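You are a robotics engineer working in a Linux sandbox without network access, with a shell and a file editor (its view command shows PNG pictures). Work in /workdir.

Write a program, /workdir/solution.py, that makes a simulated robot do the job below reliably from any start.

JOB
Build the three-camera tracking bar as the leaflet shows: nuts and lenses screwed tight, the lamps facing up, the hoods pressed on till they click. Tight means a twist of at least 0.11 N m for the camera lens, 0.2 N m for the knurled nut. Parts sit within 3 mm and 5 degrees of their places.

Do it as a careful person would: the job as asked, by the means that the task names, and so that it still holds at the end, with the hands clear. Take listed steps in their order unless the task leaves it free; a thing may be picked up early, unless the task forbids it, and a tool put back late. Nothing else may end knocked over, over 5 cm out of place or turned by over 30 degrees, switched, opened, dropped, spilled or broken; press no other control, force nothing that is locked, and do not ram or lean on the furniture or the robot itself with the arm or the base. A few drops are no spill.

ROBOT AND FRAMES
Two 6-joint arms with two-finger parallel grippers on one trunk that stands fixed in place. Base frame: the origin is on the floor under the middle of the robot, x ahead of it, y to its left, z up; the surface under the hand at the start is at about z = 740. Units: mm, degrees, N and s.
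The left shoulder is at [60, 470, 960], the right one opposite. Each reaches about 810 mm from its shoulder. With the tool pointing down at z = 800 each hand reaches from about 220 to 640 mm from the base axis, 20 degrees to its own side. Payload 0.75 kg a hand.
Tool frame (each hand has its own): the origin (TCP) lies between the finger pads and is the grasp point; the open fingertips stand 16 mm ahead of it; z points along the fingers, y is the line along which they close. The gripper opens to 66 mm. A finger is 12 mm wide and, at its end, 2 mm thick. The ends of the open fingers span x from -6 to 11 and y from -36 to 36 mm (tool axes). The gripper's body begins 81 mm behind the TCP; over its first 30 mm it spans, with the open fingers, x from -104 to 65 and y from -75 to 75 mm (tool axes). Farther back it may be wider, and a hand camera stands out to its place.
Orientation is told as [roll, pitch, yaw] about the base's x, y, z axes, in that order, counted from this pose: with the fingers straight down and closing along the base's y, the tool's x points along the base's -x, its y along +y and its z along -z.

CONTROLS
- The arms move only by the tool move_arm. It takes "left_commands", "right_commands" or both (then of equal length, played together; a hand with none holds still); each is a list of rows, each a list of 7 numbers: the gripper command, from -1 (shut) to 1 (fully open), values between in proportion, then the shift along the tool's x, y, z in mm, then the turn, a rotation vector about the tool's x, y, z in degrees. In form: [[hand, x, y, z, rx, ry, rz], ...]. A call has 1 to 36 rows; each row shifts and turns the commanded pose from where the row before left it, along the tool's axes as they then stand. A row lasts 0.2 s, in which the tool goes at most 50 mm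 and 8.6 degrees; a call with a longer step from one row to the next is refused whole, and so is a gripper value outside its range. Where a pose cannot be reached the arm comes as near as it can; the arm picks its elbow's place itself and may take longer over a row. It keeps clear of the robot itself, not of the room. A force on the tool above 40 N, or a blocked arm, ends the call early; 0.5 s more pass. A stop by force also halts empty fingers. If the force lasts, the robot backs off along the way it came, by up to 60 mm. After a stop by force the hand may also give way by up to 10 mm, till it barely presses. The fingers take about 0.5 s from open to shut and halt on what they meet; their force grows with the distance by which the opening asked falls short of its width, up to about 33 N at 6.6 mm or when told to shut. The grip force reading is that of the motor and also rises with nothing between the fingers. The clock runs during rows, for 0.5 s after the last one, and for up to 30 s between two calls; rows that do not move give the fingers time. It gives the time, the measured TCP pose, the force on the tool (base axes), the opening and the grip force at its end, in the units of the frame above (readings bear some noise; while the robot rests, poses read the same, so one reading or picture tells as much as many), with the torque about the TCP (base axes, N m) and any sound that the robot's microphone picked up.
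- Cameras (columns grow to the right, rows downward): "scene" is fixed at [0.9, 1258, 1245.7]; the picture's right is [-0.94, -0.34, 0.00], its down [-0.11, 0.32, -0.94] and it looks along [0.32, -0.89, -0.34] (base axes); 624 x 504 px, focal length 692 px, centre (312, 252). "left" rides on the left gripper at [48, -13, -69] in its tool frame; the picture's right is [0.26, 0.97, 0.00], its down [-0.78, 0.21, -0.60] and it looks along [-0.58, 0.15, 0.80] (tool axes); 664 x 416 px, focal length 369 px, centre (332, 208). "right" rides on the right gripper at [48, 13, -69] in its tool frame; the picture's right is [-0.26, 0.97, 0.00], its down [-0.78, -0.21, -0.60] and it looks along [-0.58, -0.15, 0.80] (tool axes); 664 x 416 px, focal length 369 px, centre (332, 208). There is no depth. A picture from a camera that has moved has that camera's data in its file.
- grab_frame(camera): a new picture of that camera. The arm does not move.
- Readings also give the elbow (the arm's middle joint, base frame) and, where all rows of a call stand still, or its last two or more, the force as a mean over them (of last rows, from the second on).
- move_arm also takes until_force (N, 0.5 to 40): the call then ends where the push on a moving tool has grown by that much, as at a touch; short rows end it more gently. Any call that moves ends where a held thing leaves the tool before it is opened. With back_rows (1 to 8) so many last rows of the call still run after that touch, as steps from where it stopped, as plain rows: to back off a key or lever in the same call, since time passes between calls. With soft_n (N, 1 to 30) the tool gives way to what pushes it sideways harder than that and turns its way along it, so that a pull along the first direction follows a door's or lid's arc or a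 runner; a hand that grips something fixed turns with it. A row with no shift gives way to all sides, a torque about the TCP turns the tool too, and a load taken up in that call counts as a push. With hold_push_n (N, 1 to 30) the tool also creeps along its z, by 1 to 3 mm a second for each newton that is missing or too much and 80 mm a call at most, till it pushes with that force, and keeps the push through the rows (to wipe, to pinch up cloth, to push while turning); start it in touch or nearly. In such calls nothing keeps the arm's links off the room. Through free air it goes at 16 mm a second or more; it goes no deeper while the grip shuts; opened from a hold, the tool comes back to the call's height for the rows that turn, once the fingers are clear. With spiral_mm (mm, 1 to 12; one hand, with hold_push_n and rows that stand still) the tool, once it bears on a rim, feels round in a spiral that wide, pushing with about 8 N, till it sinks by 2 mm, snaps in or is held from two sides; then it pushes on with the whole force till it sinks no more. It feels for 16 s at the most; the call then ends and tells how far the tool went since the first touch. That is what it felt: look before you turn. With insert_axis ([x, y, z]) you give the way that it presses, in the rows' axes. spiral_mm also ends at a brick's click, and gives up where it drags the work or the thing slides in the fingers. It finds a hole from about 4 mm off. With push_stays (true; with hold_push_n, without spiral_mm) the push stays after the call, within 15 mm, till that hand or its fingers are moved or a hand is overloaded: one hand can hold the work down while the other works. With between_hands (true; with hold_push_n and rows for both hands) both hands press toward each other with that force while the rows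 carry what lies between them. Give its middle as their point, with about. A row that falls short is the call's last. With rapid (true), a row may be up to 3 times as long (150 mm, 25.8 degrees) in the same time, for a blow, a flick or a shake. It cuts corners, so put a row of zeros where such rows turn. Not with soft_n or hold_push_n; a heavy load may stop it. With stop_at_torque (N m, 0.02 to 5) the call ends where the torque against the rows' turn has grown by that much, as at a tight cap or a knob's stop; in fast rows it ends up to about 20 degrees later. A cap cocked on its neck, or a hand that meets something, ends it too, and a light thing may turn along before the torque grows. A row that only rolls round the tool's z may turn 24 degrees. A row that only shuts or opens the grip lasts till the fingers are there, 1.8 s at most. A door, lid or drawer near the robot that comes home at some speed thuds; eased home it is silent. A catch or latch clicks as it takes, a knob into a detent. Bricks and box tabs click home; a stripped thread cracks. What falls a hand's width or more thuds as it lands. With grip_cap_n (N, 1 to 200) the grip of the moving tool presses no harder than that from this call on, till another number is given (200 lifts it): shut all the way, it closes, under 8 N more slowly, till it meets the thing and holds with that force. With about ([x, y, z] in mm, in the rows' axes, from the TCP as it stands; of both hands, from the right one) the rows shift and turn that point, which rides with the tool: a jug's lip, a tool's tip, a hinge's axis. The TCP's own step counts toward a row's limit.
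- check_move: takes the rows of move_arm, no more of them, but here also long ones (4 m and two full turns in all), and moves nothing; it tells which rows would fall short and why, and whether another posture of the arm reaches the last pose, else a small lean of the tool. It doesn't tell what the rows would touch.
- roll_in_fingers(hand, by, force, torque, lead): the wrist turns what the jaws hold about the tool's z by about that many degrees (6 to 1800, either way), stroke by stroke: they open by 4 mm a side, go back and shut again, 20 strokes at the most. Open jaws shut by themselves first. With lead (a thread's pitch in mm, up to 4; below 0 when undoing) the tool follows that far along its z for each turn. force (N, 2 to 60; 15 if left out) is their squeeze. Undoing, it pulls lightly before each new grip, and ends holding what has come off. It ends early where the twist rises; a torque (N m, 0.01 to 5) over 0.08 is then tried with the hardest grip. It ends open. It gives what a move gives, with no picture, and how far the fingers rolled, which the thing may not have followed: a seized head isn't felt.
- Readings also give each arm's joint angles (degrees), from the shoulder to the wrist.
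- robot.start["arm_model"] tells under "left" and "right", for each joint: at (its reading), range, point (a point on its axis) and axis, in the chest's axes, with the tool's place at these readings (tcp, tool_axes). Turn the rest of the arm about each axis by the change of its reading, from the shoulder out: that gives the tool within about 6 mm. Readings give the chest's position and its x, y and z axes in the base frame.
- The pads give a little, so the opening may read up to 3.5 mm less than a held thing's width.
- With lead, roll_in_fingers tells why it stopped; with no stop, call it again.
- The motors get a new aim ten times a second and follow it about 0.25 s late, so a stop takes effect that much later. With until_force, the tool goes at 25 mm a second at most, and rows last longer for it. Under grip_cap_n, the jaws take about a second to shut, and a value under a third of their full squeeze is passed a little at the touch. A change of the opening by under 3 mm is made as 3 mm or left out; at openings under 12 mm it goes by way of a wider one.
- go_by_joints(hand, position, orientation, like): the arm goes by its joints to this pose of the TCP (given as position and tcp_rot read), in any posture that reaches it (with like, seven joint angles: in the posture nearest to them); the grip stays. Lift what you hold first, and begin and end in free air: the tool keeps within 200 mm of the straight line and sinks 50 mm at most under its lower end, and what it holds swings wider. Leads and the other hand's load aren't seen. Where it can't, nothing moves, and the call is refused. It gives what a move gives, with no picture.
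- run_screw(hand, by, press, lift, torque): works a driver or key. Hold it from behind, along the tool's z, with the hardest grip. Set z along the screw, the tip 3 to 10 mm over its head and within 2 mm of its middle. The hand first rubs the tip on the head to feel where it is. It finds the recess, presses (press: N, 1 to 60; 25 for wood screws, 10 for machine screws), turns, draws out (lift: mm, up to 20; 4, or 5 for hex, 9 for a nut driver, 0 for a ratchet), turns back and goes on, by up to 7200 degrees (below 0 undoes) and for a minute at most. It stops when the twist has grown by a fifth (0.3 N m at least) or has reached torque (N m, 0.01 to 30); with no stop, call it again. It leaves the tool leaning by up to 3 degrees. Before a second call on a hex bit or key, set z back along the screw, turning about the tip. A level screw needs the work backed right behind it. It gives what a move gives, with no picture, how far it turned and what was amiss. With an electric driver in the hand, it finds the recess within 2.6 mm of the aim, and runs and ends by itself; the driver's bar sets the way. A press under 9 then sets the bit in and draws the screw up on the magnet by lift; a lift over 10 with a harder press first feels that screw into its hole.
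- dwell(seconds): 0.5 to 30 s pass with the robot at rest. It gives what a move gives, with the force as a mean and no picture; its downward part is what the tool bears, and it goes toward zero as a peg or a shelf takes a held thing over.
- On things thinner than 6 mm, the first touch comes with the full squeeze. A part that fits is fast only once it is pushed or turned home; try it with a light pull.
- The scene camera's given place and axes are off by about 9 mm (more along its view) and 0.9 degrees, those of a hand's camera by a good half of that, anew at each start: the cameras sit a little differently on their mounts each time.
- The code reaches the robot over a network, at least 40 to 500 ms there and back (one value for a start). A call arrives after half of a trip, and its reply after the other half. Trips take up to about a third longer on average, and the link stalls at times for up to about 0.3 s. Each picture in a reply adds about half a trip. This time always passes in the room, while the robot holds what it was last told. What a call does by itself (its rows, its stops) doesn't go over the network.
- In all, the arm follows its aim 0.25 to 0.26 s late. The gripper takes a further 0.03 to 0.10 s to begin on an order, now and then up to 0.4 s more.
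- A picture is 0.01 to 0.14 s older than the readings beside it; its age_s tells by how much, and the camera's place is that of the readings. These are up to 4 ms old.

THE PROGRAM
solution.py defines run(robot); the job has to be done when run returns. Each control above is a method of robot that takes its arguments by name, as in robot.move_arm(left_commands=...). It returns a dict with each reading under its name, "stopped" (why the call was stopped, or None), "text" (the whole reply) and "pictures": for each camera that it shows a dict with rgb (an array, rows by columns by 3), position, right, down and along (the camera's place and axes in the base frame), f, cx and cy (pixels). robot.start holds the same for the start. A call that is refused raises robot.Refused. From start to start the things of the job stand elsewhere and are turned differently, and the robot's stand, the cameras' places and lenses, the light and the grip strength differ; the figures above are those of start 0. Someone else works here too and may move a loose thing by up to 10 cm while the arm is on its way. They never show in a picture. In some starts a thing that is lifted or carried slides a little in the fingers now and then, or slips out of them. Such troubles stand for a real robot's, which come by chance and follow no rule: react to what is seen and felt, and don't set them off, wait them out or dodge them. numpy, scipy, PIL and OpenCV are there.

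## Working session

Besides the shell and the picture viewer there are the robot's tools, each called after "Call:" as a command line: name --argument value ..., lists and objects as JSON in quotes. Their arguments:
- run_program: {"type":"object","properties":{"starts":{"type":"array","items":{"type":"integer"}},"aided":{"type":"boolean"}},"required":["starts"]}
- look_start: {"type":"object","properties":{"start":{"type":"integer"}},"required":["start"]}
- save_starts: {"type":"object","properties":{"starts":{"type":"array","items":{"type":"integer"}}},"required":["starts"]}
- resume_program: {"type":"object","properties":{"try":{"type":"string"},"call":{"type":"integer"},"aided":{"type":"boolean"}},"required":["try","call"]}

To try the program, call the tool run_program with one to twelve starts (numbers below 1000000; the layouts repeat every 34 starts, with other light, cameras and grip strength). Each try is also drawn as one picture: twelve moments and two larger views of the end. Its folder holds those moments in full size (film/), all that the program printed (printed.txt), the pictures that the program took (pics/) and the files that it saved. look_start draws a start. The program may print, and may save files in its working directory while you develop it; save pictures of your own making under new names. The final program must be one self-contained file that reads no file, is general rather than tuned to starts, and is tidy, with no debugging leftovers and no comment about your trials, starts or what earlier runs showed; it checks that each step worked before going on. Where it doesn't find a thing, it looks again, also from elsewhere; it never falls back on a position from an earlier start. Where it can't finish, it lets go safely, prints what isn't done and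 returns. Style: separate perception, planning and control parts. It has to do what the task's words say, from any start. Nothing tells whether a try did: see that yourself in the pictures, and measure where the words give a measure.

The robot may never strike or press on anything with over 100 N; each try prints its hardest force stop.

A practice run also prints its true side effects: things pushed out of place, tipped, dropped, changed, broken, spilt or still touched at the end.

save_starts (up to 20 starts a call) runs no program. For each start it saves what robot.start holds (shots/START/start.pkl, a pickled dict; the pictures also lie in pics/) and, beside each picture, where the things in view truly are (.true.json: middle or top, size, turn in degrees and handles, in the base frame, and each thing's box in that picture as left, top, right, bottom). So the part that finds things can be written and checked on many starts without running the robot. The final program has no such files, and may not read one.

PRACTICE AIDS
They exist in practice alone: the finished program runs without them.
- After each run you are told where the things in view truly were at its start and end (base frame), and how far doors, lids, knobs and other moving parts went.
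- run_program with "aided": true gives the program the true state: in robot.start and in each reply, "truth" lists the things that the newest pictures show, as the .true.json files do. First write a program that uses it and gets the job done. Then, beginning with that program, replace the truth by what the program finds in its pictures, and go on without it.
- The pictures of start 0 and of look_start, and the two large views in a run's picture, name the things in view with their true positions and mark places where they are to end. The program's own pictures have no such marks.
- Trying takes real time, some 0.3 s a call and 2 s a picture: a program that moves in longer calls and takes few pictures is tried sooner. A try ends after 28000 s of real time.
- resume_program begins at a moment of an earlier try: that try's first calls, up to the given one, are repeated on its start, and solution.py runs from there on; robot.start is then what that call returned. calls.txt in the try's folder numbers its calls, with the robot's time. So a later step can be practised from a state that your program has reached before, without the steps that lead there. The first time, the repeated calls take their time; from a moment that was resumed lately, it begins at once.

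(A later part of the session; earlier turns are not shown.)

```bash
cd /workdir && cat src/h_arm.py src/j_job.py
```

```text
from g_plan import *
# ======================================================================================
# Control: the arms
# ======================================================================================

ROW_SHIFT, ROW_TURN, ROW_ROLL, ROWS_PER_CALL = 46.0, 8.0, 23.9, 36
FRICTION_BAND = np.radians([0.33, 0.62, 0.36, 0.08, 0.03, 0.1])       # how far each joint trails its aim
STIFFNESS = np.degrees([1200, 3600, 3300, 1200, 1200, 500])           # of each joint, N mm per radian
FULL_GRIP = 200
SHOULDER = 1                 # of the joints
SIDEWAYS = [0, 1, 5]         # of a six-vector: what leaves the height and the tilt alone


class Setback(Exception):
    """A step did not go as planned; the job looks again and tries anew."""


def eased(length):
    """Fractions of a way that takes length rows at full speed, with a gentle start and end."""
    count = max(2, int(np.ceil(length)) + 3)
    speeds = np.minimum(np.minimum(np.arange(count) + 1.0, np.arange(count, 0, -1) - 0.5) / 2.5, 1.0)
    return np.cumsum(speeds) / speeds.sum()


def rows_between(a, b, speed=ROW_SHIFT, swing=ROW_TURN):
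    step = step_of(inverse(a) @ b)
    return max(np.linalg.norm(step[:3]) / speed, np.degrees(np.linalg.norm(step[3:])) / swing)


class Arm:
    """One arm with its hand and camera. Poses are true poses: the calibration is applied here.

    A joint only moves once its aim leads it by more than its friction band, so every move is
    planned as a path of joint angles, one for each row, and each joint's aim is put ahead by that band.
    """

    def __init__(self, rig, side):
        start = rig.robot.start
        self.rig, self.side, self.sign = rig, side, 1 if side == "left" else -1
        self.chain = Chain(start["arm_model"][side], frame(np.transpose(start["chest axes"]), start["chest position"]))
        self.read(start)
        mount = inverse(self.chain.pose(self.joints)) @ camera_pose(start["pictures"][side])
        self.calibration = Calibration(self.chain, mount)
        self.aim, self.grip = self.joints, FULL_OPENING
        self.load, self.held = None, None        # the part carried, and its pose in the tool frame
        self.jams = 0                            # stops by force since it was taken

    def read(self, reply):
        told = frame(orientation(*reply[self.side + "_tcp_rot"]), reply[self.side + "_position"])
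        self.joints = self.chain.nearest(told, self.chain.angles(reply[self.side + "_joint angles"]))
        self.opening = reply[self.side + "_opening"]
        self.twist = -told[:3, 2] @ reply[self.side + "_moment"]

    @property
    def pose(self):
        return self.calibration.tool(self.joints)

    @property
    def other(self):
        return self.rig.arms[self.sign > 0]

    @property
    def focus(self):
        """The point of the tool frame that has to be exact: the foot of the part carried, else the TCP."""
        return self.held[:3, 3] if self.load else np.zeros(3)

    @property
    def jacobian(self):
        """How the joints move the focus and turn the tool."""
        pose, jacobian = self.chain.pose_and_jacobian(self.joints + self.calibration.offsets)
        jacobian[:3] += np.cross(jacobian[3:].T, pose[:3, :3] @ self.focus).T
        return jacobian

    def gap(self, goal):
        """The shift of the focus and the turn, in the base's axes, that take the tool to a pose."""
        now = self.pose
        return np.r_[carry(goal, self.focus) - carry(now, self.focus), rotvec_of(goal[:3, :3] @ now[:3, :3].T)]

    def posture(self, pose):
        joints = self.chain.posture(pose)
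        return None if joints is None else joints - self.calibration.offsets

    def joints_for(self, pose, near):
        return self.chain.nearest(pose, near + self.calibration.offsets) - self.calibration.offsets

    def look(self):
        shot = self.rig.robot.grab_frame(camera=self.side)["pictures"][self.side]
        self.joints = self.chain.nearest(camera_pose(shot) @ inverse(self.calibration.given_mount), self.joints)
        hulls = [hull for arm in self.rig.arms for hull in finger_hulls(arm.pose, arm.opening)]
        return Picture(shot, self.pose @ self.calibration.mount, hulls + [carry(self.other.pose, HAND_HULL)])

    # Paths and rows

    def line(self, joints, goal, speed=ROW_SHIFT, swing=ROW_TURN):
        path, start = [joints], self.calibration.tool(joints)
        for part in eased(rows_between(start, goal, speed, swing)):
            path.append(self.joints_for(between(start, goal, part), path[-1]))
        return path[1:]

    def arc(self, start, goal, speed):
        marks = [self.chain.pose(joints) for joints in np.linspace(start, goal, 9)]
        length = 8 * max(rows_between(a, b, speed) for a, b in zip(marks, marks[1:]))
        return [start + part * (goal - start) for part in eased(length)]

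    def aims(self, path):
        """The aims that draw the joints along a path against their friction."""
        lead, passed, aims = np.clip(self.aim - self.joints, -FRICTION_BAND, FRICTION_BAND), self.joints, []
        for joints in path:
            moves = np.abs(joints - passed) > np.radians(0.03)
            lead = np.where(moves, np.sign(joints - passed) * FRICTION_BAND, lead)
            passed = np.where(moves, joints, passed)
            aims.append(joints + lead)
        return aims

    def play(self, aims, **options):
        steps, before = [], self.chain.pose(self.aim)
        for aim in aims:
            pose = self.chain.pose(aim)
            marks = [between(before, pose, part) for part in np.linspace(0, 1, int(rows_between(before, pose, 49, 8.5)) + 2)]
            steps += [step_of(inverse(a) @ b) for a, b in zip(marks, marks[1:])]
            before = pose
        stopped = self.send([(*step[:3], *np.degrees(step[3:])) for step in steps], aims[-1], **options)
        if stopped:
            raise Setback(stopped)

    def send(self, steps, aim, **options):
        """Sends the steps that lead to this aim, and returns why they were stopped, if they were."""
        rows = np.c_[np.full(len(steps), 2 * self.grip / FULL_OPENING - 1), steps].tolist()
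        for first in range(0, len(rows), ROWS_PER_CALL):
            stopped = self.rig.move(**{self.side + "_commands": rows[first:first + ROWS_PER_CALL]}, **options)
            if stopped:
                self.aim, self.jams = self.joints, self.jams + ("force on the tool" in stopped)
                return stopped
        self.aim = aim
        return None

    def follow(self, path, free=True):
        """Goes along a path. In free air no joint then is farther from its aim than its band."""
        self.play(self.aims(path + path[-1:]))
        if free:
            self.aim = self.joints + np.clip(self.aim - self.joints, -FRICTION_BAND, FRICTION_BAND)

    # Moves

    def glide(self, goal, speed=ROW_SHIFT, swing=ROW_TURN, free=True):
        self.follow(self.line(self.joints, goal, speed, swing), free)

    def wrist_step(self, x, y, yaw):
        """The turn of the wrist's joints that shifts the tool sideways and turns it about the vertical."""
        return np.r_[np.zeros(3), np.linalg.lstsq(self.jacobian[SIDEWAYS, 3:], (x, y, yaw), rcond=None)[0]]

    def settle(self, goal, within=0.5, tries=5):
        """Brings the tool to a nearby pose. The big joints move in jerks, so the wrist does the last bit."""
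        for _ in range(tries):
            gap, jacobian = self.gap(goal), self.jacobian
            step = self.wrist_step(*gap[SIDEWAYS])
            left = gap - jacobian @ step
            if abs(left[2]) > 2.5 or np.linalg.norm(left[3:]) > np.radians(1.1):
                step = self.joints_for(goal, self.joints) - self.joints
            elif np.linalg.norm(gap[:2]) < within and abs(gap[5]) < np.radians(0.7 * within):
                return
            length = rows_between(self.pose, self.calibration.tool(self.joints + 0.85 * step), 5, 2) - 1
            self.follow([self.joints + 0.85 * part * step for part in eased(length)])

    def sink(self, goal, stride, force):
        """Lowers the tool to a pose under it by the shoulder alone, while the wrist keeps it over that pose.

        It stops where it is held up with about that force. True if it has got there.
        """
        heights = [np.inf] * 3
        for _ in range(30):
            gap, jacobian = self.gap(goal), self.jacobian
            lever, lead = -jacobian[2, SHOULDER], self.aim[SHOULDER] - self.joints[SHOULDER]
            push = max(0.0, lead - FRICTION_BAND[SHOULDER]) * STIFFNESS[SHOULDER] / lever
            if gap[2] > -1.2 or push > force or heights[-3] + gap[2] < 0.7:
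                break
            heights.append(-gap[2])
            step = np.eye(6)[SHOULDER] * min(stride if push < 2 else 3, max(2, 0.5 - gap[2])) / lever
            step += self.wrist_step(*(gap - jacobian @ step * (0.7 if push < 2 else 0.3))[SIDEWAYS])
            aim = self.joints + step + np.sign(step) * FRICTION_BAND - push * jacobian[2] / STIFFNESS
            self.ease_to(aim, 3 + int(stride / 5))
        return self.gap(goal)[2] > -2.2

    def haul(self, goal):
        """Drags what the fingers hold to a pose, and pulls harder for as long as it lags."""
        self.glide(goal, speed=12, swing=1.5, free=False)
        for _ in range(4):
            lag = self.gap(goal)[:3] * (1, 1, 0)
            if np.linalg.norm(lag) < 3:
                return
            step = self.joints_for(moved(self.pose, unit(lag) * min(12, np.linalg.norm(lag))), self.joints) - self.joints
            self.ease_to(self.aim + 0.9 * step, 5)

    def ease_to(self, aim, rows):
        self.play([self.aim + part * (aim - self.aim) for part in np.arange(1, rows + 1) / rows])

    def pressing_aim(self, force):
        """The aim at which the tool, held up where it is, pushes straight down with that force."""
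        torques = -force * self.jacobian[2]
        return self.joints + torques / STIFFNESS + FRICTION_BAND * np.clip(torques / (60 * force), -1, 1)

    def press(self, force):
        self.ease_to(self.pressing_aim(force), 5)

    def wiggle(self, goal, force, radius, lever):
        """Presses and feels round the place over a pose for a hole, turning to and fro by as much at that lever."""
        aim = self.pressing_aim(force) + self.wrist_step(*self.gap(goal)[SIDEWAYS].clip(-3, 3))
        angles = np.linspace(0, 4 * np.pi, 17)
        sizes = radius * np.minimum(1, np.minimum(angles, angles[::-1]) / 1.5)
        self.play([aim + size * self.wrist_step(np.cos(angle), np.sin(angle), np.sin(2.5 * angle) / lever)
                   for angle, size in zip(angles, sizes)])

    def relax(self):
        """Takes the push off the tool."""
        self.play([(self.aim + self.joints) / 2, self.joints])

    @property
    def roll(self):
        """The last joint's angle in degrees, counted the way that screws in."""
        return self.chain.handedness * np.degrees(self.joints[5])

    def roll_to(self, angle, rate=ROW_ROLL, **options):
        """Turns the last joint to this roll. True if it was stopped."""
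        by = angle - self.chain.handedness * np.degrees(self.aim[5])
        count = int(abs(by) / rate) + 1
        steps = [(0, 0, 0, 0, 0, by / count)] * count + [(0,) * 6]
        return bool(self.send(steps, np.r_[self.aim[:5], self.chain.handedness * np.radians(angle)], **options))

    def open_to(self, opening):
        self.grip = min(opening, FULL_OPENING)
        self.play([self.aim] * 3)

    def close(self, force=FULL_GRIP):
        self.grip = 0.0
        self.play([self.aim] * 5, grip_cap_n=force)


class Rig:
    """The robot with both of its arms, and whether its microphone has heard a part click home."""

    def __init__(self, robot):
        self.robot, self.clicked = robot, False
        self.arms = Arm(self, "left"), Arm(self, "right")

    def move(self, **arguments):
        try:
            reply = self.robot.move_arm(**arguments)
        except self.robot.Refused as refusal:
            raise Setback(f"a move was refused: {refusal}") from refusal
        for arm in self.arms:
            arm.read(reply)
        self.clicked |= any(line.startswith("heard") and ("snap" in line or "click" in line)
                            for line in reply["text"].splitlines())
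        return reply["stopped"] or next((name for name in reply if "out of reach" in name), None)
from i_skills import *
# ======================================================================================
# The job
# ======================================================================================

PATIENCE = 30            # views without finding anything new
MOVES_PER_SLOT = 24


class Stuck(Exception):
    """The job can't be finished."""


class Job:
    def __init__(self, robot):
        self.rig, self.world = Rig(robot), World()
        self.planner = Planner(self.world, self.rig.arms)
        self.skills = Skills(self.rig, self.world, self.planner)
        self.steps, self.views_left, self.surveys_left = leaflet(), PATIENCE, 2

    def calibrate(self):
        """Learns each arm's errors from its finger tips and from unlike views of the chassis."""
        calibrations, kept = [arm.calibration for arm in self.rig.arms], []
        middle, place = None, 0
        for arm in self.rig.arms:
            calibration = arm.calibration
            for number in range(15):
                if number >= 5 and len(calibration.sightings) >= 4:
                    break
                guess = np.array([490, (0, 180, -180)[number % 3], TABLE + 10])
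                tool = self.planner.calibration_view(arm, guess if middle is None else middle,
                                                     number % 5 if calibration.sightings else 4 * (number % 2))
                if tool is None:
                    continue
                self.skills.travel(arm, tool)
                picture = arm.look()
                if len(calibration.finger_fits) < 3:
                    calibration.finger_fits += filter(None, [find_fingers(picture, calibration.given_mount, arm.opening)])
                    calibrate([calibration])
                    picture.free = ~picture.placed(arm.pose @ calibration.mount).covered(finger_hulls(arm.pose, arm.opening), 5)
                fit = find_chassis(picture)
                if fit and fit.count > 250:
                    seen = (picture.pose @ fit.pose)[:3, 3] + 10 * Z
                    place += bool(calibration.sightings and np.linalg.norm(seen - middle) > 30)
                    calibration.sightings.append((arm.joints, fit, place))
                    calibrate([calibration])
                    middle = (arm.pose @ calibration.mount @ fit.pose)[:3, 3] + 10 * Z
                kept.append((calibration, arm.joints, picture))
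            if not (calibration.sightings and calibration.finger_fits):
                raise Stuck(f"the {arm.side} camera finds no chassis")
            self.planner.list_views(arm, picture)
        calibrate(calibrations)
        for calibration, joints, picture in kept:
            self.world.notice(picture.placed(calibration.tool(joints) @ calibration.mount))

    def build(self):
        for slots in self.steps:
            self.world.open_slots, moves = [slot for slot in slots if slot not in self.world.fitted], 0
            while self.world.open_slots:
                try:
                    moves += self.advance(self.world.open_slots)
                except Setback as setback:
                    moves += 1
                    print(f"Trying anew: {setback}.")
                    self.recover()
                if moves > MOVES_PER_SLOT * (len(slots) + 1):
                    raise Stuck("too many tries")

    def recover(self):
        for arm in self.rig.arms:
            try:
                self.skills.recover(arm)
            except Setback as setback:
                print(f"While getting the {arm.side} hand clear: {setback}.")

    def advance(self, slots):
        """Does the next thing that the state of the table calls for. Returns the number of moves made."""
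        world, planner, skills, kind = self.world, self.planner, self.skills, slots[0].kind
        bar, holder = world.bar, skills.holder
        placed = [(part, slot) for slot in slots for part in world.loose(kind)
                  if bar.pose is not None and slot.holds(bar, part) and not slot.perches(bar, part)]
        if holder and bar.pose is not None:
            skills.put_down(holder, planner.stowing(skills.grasp, holder.held))
        elif placed and not placed[0][1].grip:
            self.record(*placed[0])
        elif placed and planner.bar_goal() is None:
            skills.fasten(*placed[0])
            self.record(*placed[0])
        elif world.missing() and self.views_left:
            self.search()
            return 0
        elif bar.pose is None or not world.loose(kind):
            raise Stuck(f"no {'chassis' if bar.pose is None else kind.name} is found")
        elif (goal := planner.bar_goal()) is not None:
            self.make(planner.dragging(bar, goal))
        else:
            self.make(planner.fetching(slots))
        self.views_left = PATIENCE
        return 1

    def search(self):
        known = len(self.world.things)
        self.views_left -= 1
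        self.skills.view(*self.planner.best_view(self.world.unsearched))
        if len(self.world.things) > known:
            self.views_left = max(self.views_left, PATIENCE // 2)

    def record(self, part, slot):
        self.world.fit(part, slot)
        self.rig.clicked, self.planner.failed, self.planner.used_spots = False, [], []

    def make(self, move):
        if move is None:
            return self.survey_anew()
        self.planner.failed.append(move.grasp)
        self.skills.make(move)
        self.planner.failed.pop()
        self.planner.used_spots.append(move.grasp.thing.middle)

    def survey_anew(self):
        """No move seems possible, which may be a mistake of sight: forgets where the loose parts are."""
        if not self.surveys_left:
            raise Stuck("no part can be taken as the things lie")
        self.surveys_left -= 1
        for part in list(self.world.parts):
            self.world.lose(part)

    def finish(self):
        """Leaves nothing in the hands, takes them away, and tells what isn't done."""
        for arm in self.rig.arms:
            try:
                if arm.load:
                    self.skills.put_down(arm, self.planner.stowing(self.skills.grasp, arm.held))
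                self.skills.park(arm)
            except Setback as setback:
                print(f"While taking the {arm.side} hand away: {setback}.")
        left = [slot.kind.name for slots in self.steps for slot in slots if slot not in self.world.fitted]
        print("Not fitted: " + ", ".join(left) + "." if left else "The tracking bar is built.")


def run(robot):
    job = Job(robot)
    try:
        job.calibrate()
        job.build()
    except (Stuck, Setback) as reason:
        print(f"Giving up: {reason}.")
        job.recover()
    job.finish()
```

```bash
cd /workdir && cat src/i_skills.py
```

```text
from h_arm import *
# ======================================================================================
# Control: handling the parts, checked by sight and touch
# ======================================================================================

STROKE = 160.0           # of the wrist, either way, when screwing
CARRYING_SHIFT = 24.0    # in one row


class Skills:
    def __init__(self, rig, world, planner):
        self.rig, self.world, self.planner = rig, world, planner
        self.grasp = None            # of the part that is carried

    # Seeing

    @property
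    def holder(self):
        return next((arm for arm in self.rig.arms if arm.load), None)

    def look(self, arm, *needed):
        """Brings the world up to date from a picture, which has to show the needed things."""
        self.check_load()
        picture, holder = arm.look(), self.holder
        load = holder and holder.load
        if load:
            load.pose = holder.pose @ holder.held
            if holder is arm or load in needed:
                self.measure_load(holder, picture, 0.6 if holder is arm else 3)
        self.world.notice(picture, load)
        for thing in needed:
            if not (thing.fresh and thing in self.world.things):
                if thing in self.world.things and thing is not load:
                    self.world.lose(thing)
                raise Setback(f"the {thing.kind.name} is not seen where it should be")

    def measure_load(self, arm, picture, play):
        """Finds how the part sits in the fingers, in which it may have slid or swung; play is the doubt across them."""
        part, tool, fits = arm.load, arm.pose, []
        hiders = self.world.in_front(picture, part)
        for mm, degrees, slide in ((2.5, 5, 0), (6, 15, 10)):
            fits.append(sight(picture, part.shape, part.pose, spread((mm, play, mm), (1, degrees, 1)),
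                              tool[:3, :3], slide, hiders))
            if fits[-1].support > 0.85:
                break
        fit = max(fits, key=lambda fit: fit.support)
        part.fresh = fit.support > GOOD_SUPPORT
        if part.fresh:
            part.pose, arm.held = fit.pose, inverse(tool) @ fit.pose

    def check_load(self):
        arm = self.holder
        if arm and arm.opening < self.grasp.width - 8:
            part, arm.load = arm.load, None
            self.world.lose(part.at(arm.pose @ arm.held))
            raise Setback(f"the {part.kind.name} has slipped out of the fingers")

    # Getting about

    def travel(self, arm, goal):
        self.park(arm.other)
        self.go(arm, goal)

    def park(self, arm):
        if np.linalg.norm(arm.pose[:3, 3] - rest_pose(arm)[:3, 3]) > 40:
            self.go(arm, rest_pose(arm))

    def go(self, arm, goal):
        joints = arm.posture(goal)
        if joints is None:
            raise Setback("a pose is out of reach")
        spheres = hand_spheres(arm, arm.opening if arm.load else max(arm.grip, arm.opening))
        if arm.load:
            spheres = np.vstack([spheres, part_spheres(arm.load, arm.held)])
        postures = self.planner.route(arm, goal, joints, spheres, arm.load)
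        path = arm.line(arm.joints, arm.calibration.tool(postures[0])) if (postures[0] != arm.joints).any() else []
        for start, end in zip(postures, postures[1:]):
            path += arm.arc(start, end, CARRYING_SHIFT if arm.load else ROW_SHIFT)
        if rows_between(arm.calibration.tool(path[-1]), goal) > 0.02:
            path += arm.line(path[-1], goal, speed=25)
        arm.follow(path)
        self.check_load()

    def view(self, arm, tool):
        arm.grip = FULL_OPENING
        self.travel(arm, tool)
        self.look(arm)

    # Taking and leaving

    def take(self, grasp):
        """Closes the fingers on a thing, and returns its pose in the tool frame."""
        arm, planned, name = grasp.arm, grasp.planned, grasp.thing.kind.name
        arm.grip = min(FULL_OPENING, grasp.opening + 10)
        self.travel(arm, planned @ shift(z=-STAND_OFF))
        self.look(arm, grasp.thing)
        tool = grasp.tool()
        if (rows_between(planned, tool, 20, 15) > 1 or arm.chain.stretch(tool) > MAX_STRETCH + 10
                or self.planner.room(tool, hand_spheres(arm, grasp.opening), grasp.thing) < 0.5):
            raise Setback(f"the {name} lies otherwise than planned for")
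        arm.grip = grasp.opening
        over = moved(tool, max(0.0, 6.5 - grasp.tip) * Z)
        path = arm.line(arm.joints, tool @ shift(z=8 - STAND_OFF), speed=10)
        arm.follow(path + arm.line(path[-1], over, speed=10))
        arm.settle(over, 1.2, 4)
        arm.sink(tool, 3, 2)
        held = grasp.held_from(arm.pose)
        arm.close()
        if not -5 < arm.opening - grasp.width < 1.2 + abs(grasp.twist) / 2:
            self.let_go(arm)
            raise Setback(f"the fingers did not close on the {name} as they should")
        return held

    def make(self, move):
        grasp, arm = move.grasp, move.grasp.arm
        held = self.take(grasp)
        if move.drags:
            return self.drag(arm, grasp.thing, held, move.tool @ grasp.held)
        arm.load, arm.held, arm.jams, self.grasp = grasp.thing, held, 0, grasp
        arm.glide(moved(arm.pose, 30 * Z), speed=15)
        if move.slot:
            return self.insert(arm, move.slot, move.tool[:3, :3])
        return self.put_down(arm, move.tool)

    def let_go(self, arm):
        arm.relax()
        arm.open_to(max(arm.opening + 16, 46))
        if arm.load:
            arm.load.pose, arm.load = arm.pose @ arm.held, None
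        arm.glide(arm.pose @ shift(z=-STAND_OFF), speed=20)

    def put_down(self, arm, tool):
        """Sets the part on the table under this pose, where a light push also lays it flat."""
        part = arm.load
        spot = part.at(tool @ arm.held).middle
        self.travel(arm, moved(tool, 25 * Z))
        self.look(arm)
        tool = resting_tool(part, arm.held, tool[:3, :3], spot)
        if not self.planner.is_free(part.at(tool @ arm.held), 3):
            raise Setback(f"the place for the {part.kind.name} is not free")
        arm.glide(tool, speed=5, free=False)
        arm.press(3)
        self.let_go(arm)
        part.pose = part.settled()
        self.look(arm)

    def drag(self, arm, thing, held, goal):
        arm.haul(goal @ inverse(held))
        self.world.place(thing, arm.pose @ held)
        self.let_go(arm)
        self.look(arm)

    # Fitting

    def insert(self, arm, slot, rotation):
        """Brings the part over its slot by sight, lowers it in, and lets go once it is seen to be in.

        The cover hides the chassis from the hand that holds it, so the other hand watches.
        """
        part, bar, watcher = arm.load, self.world.bar, arm

        def tool(height):
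            return slot.tool(bar, arm.held, rotation, height)

        if part.kind.long:
            watcher = arm.other
            self.go(watcher, self.planner.watching_view(watcher))
            self.look(watcher, bar)
        self.go(arm, tool(slot.approach))
        for _ in range(4):
            self.align(arm, watcher, slot, tool)
            self.lower(arm, slot, tool)
            self.look(watcher, bar, part)
            if slot.holds(bar, part):
                slot.filled += 1
                self.let_go(arm)
                return self.look(watcher, bar, part)
            arm.relax()
            arm.glide(moved(arm.pose, max(8, slot.entry + 14 - slot.height_of(bar, part)) * Z), speed=6)
        raise Setback(f"the {part.kind.name} does not go in")

    def align(self, arm, watcher, slot, tool):
        """Brings the part to a little over its entry, till a picture shows it there."""
        part, bar = arm.load, self.world.bar
        spheres = hand_spheres(arm, self.grasp.opening)
        for attempt in range(4):
            self.look(watcher, bar, part)
            goal = tool(slot.entry + 7)
            if arm.posture(goal) is None or self.planner.room(tool(slot.landing), spheres[spheres[:, 2] < 8], part) < 0:
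                raise Setback(f"the {part.kind.name} sits too askew in the fingers")
            gap = np.abs(carry(goal @ arm.held, part.shape.points) - carry(part.pose, part.shape.points)).max(0)
            if attempt and gap[:2].max() < 1.5 and gap[2] < 5:
                return
            arm.settle(goal, 0.8)

    def lower(self, arm, slot, tool):
        """Lowers the part, in short strides past its entry and then to its landing, and wiggles it if it is held up."""
        for height, stride in ((max(slot.entry - 4, slot.landing), 3), (slot.landing, 10)):
            radii = [1.5, 2.5]
            while not arm.sink(tool(height), stride, 4):
                if not radii:
                    return
                arm.wiggle(tool(height), 3, radii.pop(0), 200 if arm.load.kind.long else 40)
        arm.press(4)

    def fasten(self, part, slot):
        """Screws or presses home a part that rests in its slot, with the hand upright over it."""
        arm, bar = self.planner.server(slot), self.world.bar
        over = slot.pose(bar, slot.grip + 42)[:3, 3]
        arm.grip = min(FULL_OPENING, part.kind.width + 20)
        self.travel(arm, frame(hand_axes(bearing(arm, over)), over))
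        self.look(arm, bar, part)
        if np.linalg.norm(part.middle[:2] - slot.pose(bar)[:2, 3]) > 8:
            slot.turned = 0.0
        if not slot.holds(bar, part):
            raise Setback(f"the {part.kind.name} does not rest in its place")
        self.descend(arm, self.upright_over(arm, part, slot, 0 if slot.turns else PAD_MIDDLE), 30 if part.kind is HOOD else 24)
        if slot.turns:
            self.screw(arm, part, slot)
        else:
            self.click(arm, part, slot)
        self.let_go(arm)
        part.pose = moved(part.pose, (slot.seat - slot.height_of(bar, part)) * Z)
        self.look(arm, bar, part)
        if slot.height_of(bar, part) > slot.seat + 3:
            raise Setback(f"the {part.kind.name} is not home")

    def descend(self, arm, tool, height):
        """Takes the open fingers down round a part, once they are well centred at that height over it."""
        arm.settle(moved(tool, height * Z), 1.5, 4)
        if np.linalg.norm(arm.gap(tool)[:2]) < 3.5:
            arm.glide(tool, speed=6)
        if np.linalg.norm(arm.gap(tool)[:3]) > 7:
            arm.glide(moved(arm.pose, 30 * Z), speed=10)
            raise Setback("the open fingers did not get down round the part")

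    def upright_over(self, arm, part, slot, pad):
        """The tool's pose, upright and rolled as it is now, with the part's axis at that x between the pads."""
        rotation = turn_between(arm.pose[:3, 2], -Z) @ arm.pose[:3, :3]
        return frame(rotation, (*part.middle[:2], TABLE + slot.grip)) @ shift(x=-pad)

    def grip_upright(self, arm, part, slot, pad, force):
        """Closes the fingers on a part in its slot."""
        arm.settle(self.upright_over(arm, part, slot, pad), 0.8, 3)
        arm.close(force)
        if abs(arm.opening - part.kind.width + 1) > 3:
            raise Setback(f"the fingers did not close on the {part.kind.name} as they should")

    def click(self, arm, part, slot):
        self.grip_upright(arm, part, slot, PAD_MIDDLE, FULL_GRIP)
        for force in (8, 15, 21, 27, 32):
            if not self.rig.clicked:
                arm.press(force)
        if not self.rig.clicked:
            raise Setback(f"the {part.kind.name} did not click")

    def screw(self, arm, part, slot):
        """Runs the part down in light strokes, feels on for where it binds, and tightens it.

        The wrist's own friction changes with its angle, so the tightening is first gone through with the hand open.
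        """
        opening, friction, bound = arm.grip, None, slot.turned > 0
        for stroke in range(int(2 * slot.turns) + 12):
            free = 360 * (slot.turns - slot.turned)
            light = free > 20 and not bound
            arm.roll_to(-STROKE)
            if bound and friction is None:
                friction = np.array(list(self.twists(arm)))
                arm.roll_to(-STROKE)
            if (bound or stroke % 3 == 0) and not (self.world.confirm(arm.look(), part) and part.fresh):
                raise Setback(f"the {part.kind.name} is not seen on the bar")
            self.grip_upright(arm, part, slot, *((1.5, 20) if light else (PAD_MIDDLE, FULL_GRIP)))
            arm.press(3)
            twist = 0.0
            if bound:
                twist = self.tighten(arm, slot, friction)
                bound = twist > 0.5 * slot.twist + 0.03
            elif light:
                bound = arm.roll_to(min(STROKE, free - STROKE), 16, stop_at_torque=0.12)
            else:
                self.feel_on(arm)
                bound = True
            slot.turned += (arm.roll + STROKE) / 360
            if twist > 1.2 * slot.twist:
                if slot.turned > 0.8 * slot.turns:
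                    return
                self.undo(arm, part, slot, opening)
                raise Setback(f"the {part.kind.name} got tight too soon")
            arm.relax()
            arm.open_to(opening)
        slot.turned = 0.0
        raise Setback(f"the {part.kind.name} does not get tight")

    def feel_on(self, arm):
        """Rolls on in steps till the twist rises or the fingers begin to slide off."""
        width, place = arm.opening, arm.pose[:3, 3]
        for angle in range(12, 170, 12):
            if (arm.roll_to(angle - STROKE) or arm.twist > 0.27 or arm.opening < width - 2
                    or np.linalg.norm(arm.pose[:2, 3] - place[:2]) > 4):
                return

    def undo(self, arm, part, slot, opening):
        """Backs a part off its thread again."""
        for _ in range(int(slot.turned * 180 / STROKE + 1.2)):
            arm.relax()
            arm.open_to(opening)
            arm.roll_to(STROKE)
            self.grip_upright(arm, part, slot, PAD_MIDDLE, FULL_GRIP)
            arm.roll_to(-STROKE, 16)
        slot.turned = 0.0

    def twists(self, arm):
        """Rolls on from the start of a stroke in small steps, and gives the twist after each."""
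        for angle in range(4, 37, 4):
            if arm.roll_to(angle - STROKE):
                return
            yield arm.twist

    def tighten(self, arm, slot, friction):
        """Turns on till the twist is well over what is asked or the grip gives. Returns the twist reached."""
        width, twists = arm.opening, [0.0, 0.0, 0.0]
        for twist, idle in zip(self.twists(arm), friction):
            twists.append(twist - idle)
            if np.mean(twists[-3:]) > 1.4 * slot.twist + 0.04 or arm.opening < width - 2:
                break
        return np.convolve(twists, np.ones(3) / 3, "valid").max()

    def recover(self, arm):
        """Gets a hand clear after a setback. A part that it carries stays in it, unless that is stuck fast."""
        if arm.load and arm.jams < 2:
            self.check_load()
            arm.relax()
        elif arm.grip == 0:
            self.let_go(arm)
```

```bash
cd /workdir && diff -rq src backup/c12b; cat dev/n6.py; cat dev/lab.py; cat dev/coverdrop.py; cat dev/e.py
```

```text
Files src/c_vision.py and backup/c12b/c_vision.py differ
Files src/d_parts.py and backup/c12b/d_parts.py differ
Files src/e_finding.py and backup/c12b/e_finding.py differ
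Files src/f_world.py and backup/c12b/f_world.py differ
"cover hypotheses on the pictures after a bad drop"
from lab import *
import e_finding
def rolled(roll,z): return frame(turn_about(X,roll),z*Z)@shift(z=-16.5)
H=[(0,16.5,0),(180,19,0),(90,29,0),(-90,29,0),(20,27,1),(-20,27,1),(24,43,1),(-24,43,1),(0,45,1)]
for r in sys.argv[1:]:
    run='037_start'+r
    for n in looks(run)[-5:]:
        job,arm,needed,s=looked(run,n);rebuilt(job);pic=arm.look();w=job.world
        T=[t for t in job.truth if 'cover' in t['name']]
        if not T: continue
        T=T[0];print(r,n,T['centre'],T['tilt'],'bar',w.bar.pose is not None)
        for roll,z,p in H:
            fits=[]
            def spy(*a,**k):
                f=sight(*a,**k);fits.append(f);return f
            e_finding.sight=spy
            find_long(pic,COVER.shape,slate,[(z+5,rolled(roll,z),p)],pic.free,[(w.bar.shape,w.bar.pose)] if w.bar.pose is not None else [])
            e_finding.sight=sight
            if fits:
                f=max(fits,key=lambda f:f.support*max(30,10+f.lengthwise));t=Thing(COVER,f.pose)
                if f.support>.72: print(f'    {roll:4d},{z:.0f}: sup {f.support:.2f} n {f.count:.0f} share {f.share:.2f} ends {sum(f.ends):.0f}/{len(f.ends)} lw {f.lengthwise:.0f} d {t.middle-T["centre"]} tilt {t.tilt:.0f} dist {f.distance:.0f}')
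"offline access to saved job states"
import sys,pickle,json,glob,os,time;sys.path.insert(0,'/workdir/src')
from j_job import *
import j_job
from PIL import Image
np.set_printoptions(precision=1,suppress=True,linewidth=220)
SH={k.name:k for k in (CHASSIS,COVER,*SMALL_KINDS)};SH.update({k.name+'.s':k.shape for k in list(SH.values())})
class U(pickle.Unpickler):
    def persistent_load(s,k): return None if k=='robot' else getattr(j_job,k[6:]) if k.startswith('class ') else SH[k]
def state(run,n,d='state'): return U(open(f'/workdir/runs/{run}/{d}/{n}.pkl','rb')).load()
def shot(path):
    s=json.load(open(path+'.json'));s['rgb']=np.array(Image.open(path+'.png').convert('RGB'));return s
def picture(arm,s):
    arm.joints=arm.chain.nearest(camera_pose(s)@inverse(arm.calibration.given_mount),arm.posture(camera_pose(s)@inverse(arm.calibration.given_mount)))
    return Picture(s,arm.pose@arm.calibration.mount,finger_hulls(arm.pose,arm.opening))
def overlay(s,pic,items,name,k=2,crop=None):
    im=cv2.resize(s['rgb'][...,::-1],None,fx=k,fy=k,interpolation=cv2.INTER_CUBIC);back=inverse(pic.pose)
    for shape,pose,hid in items:
        e=Edges(pic,shape,back@pose,[(a,back@b) for a,b in hid])
        if not len(e.pixels): continue
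        o,c=e.match(3)
        for p,ok in zip(e.pixels,(abs(o)<1.3)&(c>.3)): cv2.circle(im,tuple(np.round(((p+.5)*k-.5)*16).astype(int)),20,(0,255,255) if ok else (255,0,255),-1,cv2.LINE_AA,4)
    if crop: im=im[crop[1]*k:crop[3]*k,crop[0]*k:crop[2]*k]
    cv2.imwrite(name,im)
def looked(run,n):
    "job, arm, needed, shot, picture of a logged look (state from just before it)"
    job,arm,needed=state(run,n,'looks');s,truth=pickle.load(open(f'/workdir/runs/{run}/looks/s{n}.pkl','rb'))
    class R:
        def grab_frame(_,camera): return {'pictures':{camera:s}}
    job.rig.robot=R();job.truth=truth
    return job,arm,needed,s
def rebuilt(job):
    "the bar's composite shape anew, after the shapes have changed"
    w=job.world;w.bar.shape=chassis_shape();w.__dict__.setdefault('open_slots',[]);w.__dict__.setdefault('disturbed',set());job.planner.__dict__.setdefault('used_spots',[]);[(s.__dict__.setdefault('turned',0),s.__dict__.setdefault('slack',3),s.__dict__.setdefault('filled',0),s.__dict__.setdefault('leeway',7)) for s in sum(job.steps,[])]
    for p in w.parts: p.shape=p.kind.shape
    for slot in w.fitted: w.bar.shape.include(slot.kind.shape,np.array([slot.x,0,slot.seat]))
    return job
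def replay(run,n):
    job,arm,needed,s=looked(run,n);rebuilt(job);fits=[]
    import f_world,i_skills,e_finding
    def spy(*a,**k):
        f=e_finding.sight(*a,**k);fits.append(f);return f
    f_world.sight=i_skills.sight=spy;err=None
    try: job.skills.look(arm,*needed)
    except Setback as e: err=str(e)
    for t in job.world.things: t.fit=next((f for f in fits if f.pose is t.pose),None)
    return job,arm,needed,s,err,fits
def truth_of(job,t):
    c=[x for x in job.truth if x['name'].split()[-1]==t.kind.name.split()[-1]]
    return min(c,key=lambda x:np.linalg.norm(np.array(x['centre'][:2])-t.middle[:2])) if c else None
def looks(run,pattern=''):
    import re
    return [int(n) for n,rest in re.findall(r'look (\d+) \w (.*)',open(f'/workdir/runs/{run}/out.txt').read()) if re.search(pattern,rest)]
# ---- cover drop tests (development only) ----
import re as _re
_START=int((_re.findall(r'start(\d+)',_os.getcwd()) or [0])[-1]);_rng=np.random.default_rng(_START+MISCHIEF['seed'])
_D.drops=0;_D.bad=None;_D.after=0
_move=Rig.move
def _mv(rig,**k):
    arm=next((a for a in rig.arms if a.load and a.load.kind is COVER and a.side+'_commands' in k),None)
    names=[f.name for f in _tb.extract_stack()]
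    if arm and 'go' in names and 'insert' in names and _D.drops<MISCHIEF['drops'] and _D.bad is None:
        rows=k[arm.side+'_commands'];i=int(_rng.integers(int(len(rows)*MISCHIEF['from']),len(rows)));_D.drops+=1
        rows=rows[:i+2]
        for r in rows[max(0,i-1):]: r[0]=1.0
        _move(rig,**{arm.side+'_commands':rows});arm.aim=arm.joints
        b=_D.job.world.bar;say(f'  DROP row {i}/{len(k[arm.side+"_commands"])}',(inverse(b.pose)@arm.pose@arm.held)[:3,3])
        _move(rig,**{arm.side+'_commands':[[1.0,0,0,0,0,0,0]]*3})
        T=[t for t in _D.job.rig.robot.grab_frame(camera='scene').get('truth') or [] if 'cover' in t['name'] or 'chassis' in t['name'] or t['name']=='tracker camera']
        T2=[t for t in _D.job.rig.robot.grab_frame(camera=arm.other.side).get('truth') or [] if 'cover' in t['name']]
        say('  LANDED',[(t['name'].split()[-1],t['centre'],t['yaw'],t['tilt']) for t in T+T2])
        c=next((t for t in T+T2 if 'cover' in t['name']),None)
        if c and (c['tilt']>2 or c['centre'][2]>760): _D.bad=_D.n
        part,arm.load=arm.load,None;_D.job.world.lose(part.at(arm.pose@arm.held));arm.grip=FULL_OPENING
        raise Setback('the held thing left the tool')
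    return _move(rig,**k)
Rig.move=_mv
_advance=Job.advance
def _a(job,slots):
    if _D.bad is not None and MISCHIEF['stop']:
        _os.makedirs('state',exist_ok=True)
        with open(f'state/{_D.n}.pkl','wb') as f: _P(f).dump(job)
        say(f'== call {_D.n} bad');w=np.exp(-(np.linalg.norm(World.CELLS[:,:2]-job.world.bar.pose[:2,3]-(50,0),axis=1)/170)**2)
        for i in range(MISCHIEF['stop']):
            arm,tool=job.planner.best_view(w);job.skills.view(arm,tool);w[job.world.in_view(_D.last,_D.last.pose)]*=.6
        raise _Abort
    return _advance(job,slots)
Job.advance=_a
import re
def sub(f,a,b,n=1):
    p='/workdir/src/'+f;s=open(p).read();assert s.count(a)>=1,(f,a[:60]);assert n!=1 or s.count(a)==1,(f,a[:60],s.count(a));open(p,'w').write(s.replace(a,b))
def cut(f,start,end,new):
    p='/workdir/src/'+f;s=open(p).read();i=s.index(start);j=s.index(end,i) if end else len(s);open(p,'w').write(s[:i]+new+s[j:])
```

```bash
cd /workdir && cat dev/hooks.py; cat tools/build.py; cat dev/m1.py; ls runs | tail -24
```

```text
# ---- development hooks (not part of the final program) ----
import pickle as _pk, time as _time, traceback as _tb, os as _os
np.set_printoptions(precision=1,suppress=True,linewidth=220)
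class _D: f=None;n=0;t=0;truth=[];pic=0;job=None;reply=None;t0=_time.time()
def say(*a):
    _D.f=_D.f or open('out.txt','w');print(*a,file=_D.f,flush=True)
class _Robot:
    def __init__(s,r): s.r=r;s.start=r.start;s.Refused=r.Refused
    def __getattr__(s,n):
        def f(**k):
            _D.n+=1;r=getattr(s.r,n)(**k);_D.t=r.get('t',_D.t)
            if n=='grab_frame': _D.truth=r.get('truth') or [];_os.makedirs('looks',exist_ok=True);_pk.dump((r['pictures'][k['camera']],_D.truth),open(f'looks/s{_D.n}.pkl','wb'))
            else: _D.reply=r
            h=[l for l in r['text'].split('\n') if l.startswith('heard')]
            h+=[l[:200] for l in r['text'].split('\n') if 'out of reach' in l]
            if h or r.get('stopped'): say('      !!',_D.n,h,(r.get('stopped') or '')[:100])
            return r
        return f
def _tr(thing):
    k=thing.kind.name.split()[-1];c=[t for t in _D.truth if t['name'].split()[-1]==k]
    if not c or thing.pose is None: return None
    return min(c,key=lambda t:np.linalg.norm(np.array(t['centre'][:2])-thing.middle[:2]))
def _desc(thing):
    if thing.pose is None: return thing.kind.name+' lost'
    t=_tr(thing);s=f"{thing.kind.name.split()[-1]}{'' if thing.fresh else '(stale)'} s{getattr(thing,'support',0):.2f} {thing.middle} y{heading(thing.pose[:3,2 if thing.lying else 0]):.1f} t{thing.tilt:.1f}"
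    return s+(f" |T {t['centre']} y{t['yaw']} t{t['tilt']}" if t else '')
def _snap(pic,tag,things):
    _D.pic+=1;im=(255*(pic.colour[...,::-1]*.72).clip(0,1)**.7).astype('uint8').copy();back=inverse(pic.pose)
    for th in things:
        if th.pose is None: continue
        e=Edges(pic,th.shape,back@th.pose,[(s,back@p) for s,p in _D.job.world.in_front(pic,th)])
        for p in e.pixels: cv2.circle(im,tuple(np.round(p*16).astype(int)),8,(0,255,255) if th.fresh else (255,0,255),-1,cv2.LINE_AA,4)
    cv2.putText(im,f'{_D.n} {tag}',(4,16),0,.55,(255,0,0),2);cv2.imwrite(f'd{_D.n:04d}.jpg',im)
def _wrap(cls,name,before=None,after=None):
    old=getattr(cls,name)
    def new(s,*a,**k):
        if before: before(s,*a,**k)
        r=old(s,*a,**k)
        if after: after(s,r,*a,**k)
        return r
    setattr(cls,name,new)
_notice=World.notice
def _n(w,pic,held=None):
    before=list(w.things);_notice(w,pic,held);_D.last=pic
    for t in before:
        if t not in w.things: say('    - gone',_desc(t))
    for t in w.things:
        if t not in before: say('    + new',_desc(t))
World.notice=_n
_sight=sight
def sight(picture,shape,guess,*a,**k):
    f=_sight(picture,shape,guess,*a,**k);_D.fits.append((f.pose,f.support));return f
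_D.fits=[]
_look=Skills.look
def _l(s,arm,*needed):
    _D.fits=[];_D.last=None;_os.makedirs('looks',exist_ok=True);v,s.planner.views=s.planner.views,[]
    with open(f'looks/{_D.n+1}.pkl','wb') as f: _P(f).dump((_D.job,arm,needed))
    s.planner.views=v
    try: _look(s,arm,*needed)
    finally:
        if _D.last is not None:
            for t in s.world.things:
                t.support=next((v for p,v in _D.fits if p is t.pose),0)
            H=s.holder;shown=list(dict.fromkeys([*needed,*([arm.load] if arm.load else [])]))
            say(f'    look {_D.n} {arm.side[0]}',' ; '.join(map(_desc,shown)))
            b=s.world.bar
            for t in shown:
                if t is not b and b in shown and b.pose is not None:
                    r=inverse(b.pose)@t.pose;T,B=_tr(t),_tr(b);x=''
                    if T and B:
                        d=np.array(T['centre'])-B['centre'];x=f"T {b.pose[:3,:3].T[:2,:2]@d[:2]} {T['foot_top_z'][0]-740}"
                    say('         rel',r[:3,3],f'tilt {angle_between(r[:3,2],Z):.1f} yaw {wrap(heading(r[:3,0]),t.kind.period or 1e-3):.2f}',x,*(['held',H.held[:3,3],f'open {H.opening}'] if H and t is H.load else []))
            _snap(_D.last,_tb.extract_stack()[-2].name,s.world.things)
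Skills.look=_l
def _force(a): return np.array(_D.reply[a.side+'_ft_force'])
_wrap(Skills,'make',lambda s,m:say(f'  MOVE {m.grasp.arm.side} {m.grasp.thing.kind.name} {m.grasp.thing.middle} lean {m.grasp.lean} twist {m.grasp.twist} yaw {heading(m.grasp.planned[:3,1])-90:.0f} ->',('slot',m.slot.x) if m.slot else 'drag' if m.drags else 'down',m.grasp.thing.at(m.tool@m.grasp.held).middle,f'yaw {heading(m.tool[:3,1])-90:.0f}'))
_wrap(Skills,'take',after=lambda s,r,g:say('    taken open',g.arm.opening,'off',step_of(inverse(g.tool())@g.arm.pose)[:3],'F',_force(g.arm)))
_wrap(Skills,'fasten',lambda s,p,slot:say('  FASTEN',p.kind.name,slot.x))
def _h(a):
    b=_D.job.world.bar
    return (inverse(b.pose)@a.pose@(a.held if a.load else np.eye(4)))[:3,3] if b.pose is not None else ''
_wrap(Arm,'press',lambda a,f:setattr(_D,'h',_h(a)),lambda a,r,f:say(f'      press {f}',_D.h,'->',_h(a),'F',_force(a)))
_wrap(Arm,'wiggle',after=lambda a,r,g,f,rad,l:say(f'      wiggle {rad} ->',_h(a),'F',_force(a)))
def _sk(a,*x): _D.tr=[_h(a)]
_wrap(Arm,'sink',_sk,lambda a,r,g,st,f:(say(f'      sink {r}',*_D.tr,'F',_force(a)),setattr(_D,'tr',None)))
_D.tr=None
_wrap(Arm,'ease_to',after=lambda a,*x:_D.tr is not None and _D.tr.append(_h(a)))
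_J=open('joints.txt','w')
def _send(a,r,steps,aim,**k):
    st=[f.name for f in _tb.extract_stack() if f.name not in('new','_send','send','play','follow','run','_run','build','<module>','_l')][-3:]
    _J.write(f"{_D.n} {a.side[0]} {'.'.join(st):32s} n{len(steps)} q {np.array2string(np.degrees(a.joints),precision=2)} lead {np.array2string(np.degrees(aim-a.joints),precision=2)} p {a.pose[:3,3]} F {_force(a)} o {a.opening}\n");_J.flush()
_wrap(Arm,'send',after=_send)
_wrap(Arm,'settle',lambda a,*x,**k:setattr(_D,'n0',_D.n),lambda a,r,g,*x,**k:say(f'      settle {_D.n-_D.n0} calls',a.pose[:3,3]-g[:3,3]))
def _r(a,r,angle,*x,**k):
    if angle>0: say(f'      stroke {a.roll:.0f} stop {r} twist {a.twist:.2f}',_h(a),'F',_force(a),a.opening)
    elif angle>-STROKE: _D.tw.append((round(float(a.twist),2),a.opening))
_D.tw=[]
_wrap(Arm,'roll_to',after=_r)
_wrap(Skills,'tighten',lambda *a:setattr(_D,'tw',[]),lambda s,r,a,slot,fr:say(f'      tighten {r:.2f} idle',np.array2string(fr,precision=2),'net',[round(x[0]-y,2) for x,y in zip(_D.tw,fr.tolist())],[x[1] for x in _D.tw],_h(a)))
_wrap(Arm,'close',lambda a,*x:setattr(_D,'h',_h(a)),lambda a,r,*x:x and say('      close',_D.h,'->',_h(a),a.opening))
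_SHARED={k.name:k for k in (CHASSIS,COVER,*SMALL_KINDS)};_SHARED.update({k.name+'.s':k.shape for k in list(_SHARED.values())})
class _P(_pk.Pickler):
    def persistent_id(s,o):
        if isinstance(o,_Robot): return 'robot'
        if isinstance(o,type) and globals().get(o.__name__) is o and o.__module__==Job.__module__: return 'class '+o.__name__
        return next((k for k,v in _SHARED.items() if v is o),None) if isinstance(o,(Kind,Shape)) else None
def _adv(job,slots):
    say(f'== call {_D.n} t {_D.t:.0f} real {_time.time()-_D.t0:.0f} step {slots[0].kind.name} x{len(slots)} missing',[k.name for k in job.world.missing()])
    _os.makedirs('state',exist_ok=True)
    with open(f'state/{_D.n}.pkl','wb') as f: _P(f).dump(job)
    if _D.n>GUARD[2] or _time.time()-_D.t0>GUARD[3] or _os.path.exists('/workdir/STOP') or slots[0].kind.name==GUARD[4]: raise _Abort
_wrap(Job,'advance',_adv)
class _Abort(BaseException): pass
_D.sb=0;_D.row=0
def _rec(j):
    say('  SETBACK',_tb.format_exc().strip().split('\n')[-1][:200]);_D.sb+=1;_D.row+=1
    if _D.sb>=GUARD[0] or _D.row>=GUARD[1]: raise _Abort
_wrap(Job,'recover',_rec)
_wrap(Job,'record',lambda *a:setattr(_D,'row',0))
def _cal(j,r):
    for a in j.rig.arms: say('cal',a.side,len(a.calibration.finger_fits),[(f.count,round(f.support,2),p) for _,f,p in a.calibration.sightings],np.degrees(a.calibration.offsets),a.calibration.values[6:9])
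_wrap(Job,'calibrate',after=_cal)
_run=run
def run(robot):
    robot=_Robot(robot)
    try:
        if RESUME:
            class U(_pk.Unpickler):
                def persistent_load(s,k): return robot if k=='robot' else globals()[k[6:]] if k.startswith('class ') else _SHARED[k]
            job=U(open(f'/workdir/runs/{RESUME[0]}/state/{RESUME[1]}.pkl','rb')).load();_D.job=job;_D.n=int(RESUME[1])
            for a,b in zip(sum(job.steps,[]),sum(leaflet(),[])): a.__dict__.update({**b.__dict__,'turned':a.turned})
            Job.__init__=lambda s,r:setattr(s,'__dict__',job.__dict__);Job.calibrate=lambda s:None
        else: _wrap(Job,'__init__',after=lambda j,r,x:setattr(_D,'job',j))
        _run(robot)
    except _Abort: say('ABORT');print('dev abort')
    except BaseException:
        say(_tb.format_exc());raise
    finally: say(f'END calls {_D.n} t {_D.t:.0f} real {_time.time()-_D.t0:.0f}')
"python tools/build.py [dev [RUN CALL]] -> solution.py"
import glob,os,re,sys
HEAD=open('/workdir/src/head.txt').read()
parts=[]
for f in sorted(glob.glob('/workdir/src/[a-z]_*.py')):
    lines=[l for l in open(f).read().split('\n') if not re.match(r'(from \S+ import|import) ',l)]
    parts.append('\n'.join(lines).strip('\n'))
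text=HEAD+'\n\n'+'\n\n\n'.join(parts)+'\n'
if len(sys.argv)>1:
    text+='\n\nRESUME=%r\nGUARD=%s\n'%(sys.argv[2:] or None,os.environ.get('G',"(9,4,2200,4500,'')"))+open('/workdir/dev/hooks.py').read()
if os.environ.get('M'): text+='MISCHIEF=%s\n'%os.environ['M']+open('/workdir/dev/'+os.environ.get('MF','mischief.py')).read()
open('/workdir/solution.py','w').write(text);compile(text,'solution.py','exec');print(text.count('\n'),'lines')
"regression: replay every STEP-th look; report errors, losses, flips and wrong things vs truth"
from lab import *
pat,step=sys.argv[1],int(sys.argv[2]);runs=sys.argv[3:];cnt=0;T0=time.process_time();slow=[]
for run in runs:
    for n in looks(run,pat)[::step]:
        j0,*_=looked(run,n);b=[(t.kind.name,t.middle.round(),round(t.tilt)) for t in j0.world.things]
        t0=time.process_time();job,arm,needed,s,err,fits=replay(run,n);dt=time.process_time()-t0;cnt+=1
        if dt>2.5: slow.append((run[-2:],n,round(dt,1)))
        w=job.world;msg=[]
        if err: msg.append('ERR '+err)
        if len(w.things)<len(b): msg.append('LOST '+str([x[0] for x in b if not any(t.kind.name==x[0] and np.linalg.norm(t.middle-x[1])<20 for t in w.things)]))
        for t in w.parts:
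            T=truth_of(job,t)
            if t.fresh and t.fit is not None and T:
                d=np.linalg.norm(t.middle-T['centre']);e=abs(t.tilt-T['tilt'])
                if t.kind is HOOD: e=min(e,abs(180-e))
                if d>14 or e>12: msg.append(f"BAD {t.kind.name} d{d:.0f} tilt {t.tilt:.0f}/{T['tilt']} sup {t.fit.support:.2f} dist {t.fit.distance:.0f}")
        if msg: print(run[4:],n,msg,flush=True)
print(cnt,'looks',round((time.process_time()-T0)/cnt,2),'s each; slow',slow)
035_start80
035_start81
036_start102
036_start103
036_start104
036_start105
036_start106
036_start107
036_start108
036_start109
036_start110
036_start111
036_start112
036_start113
037_start114
037_start115
037_start117
037_start121
037_start122
037_start123
037_start124
037_start125
037_start126
037_start127
```

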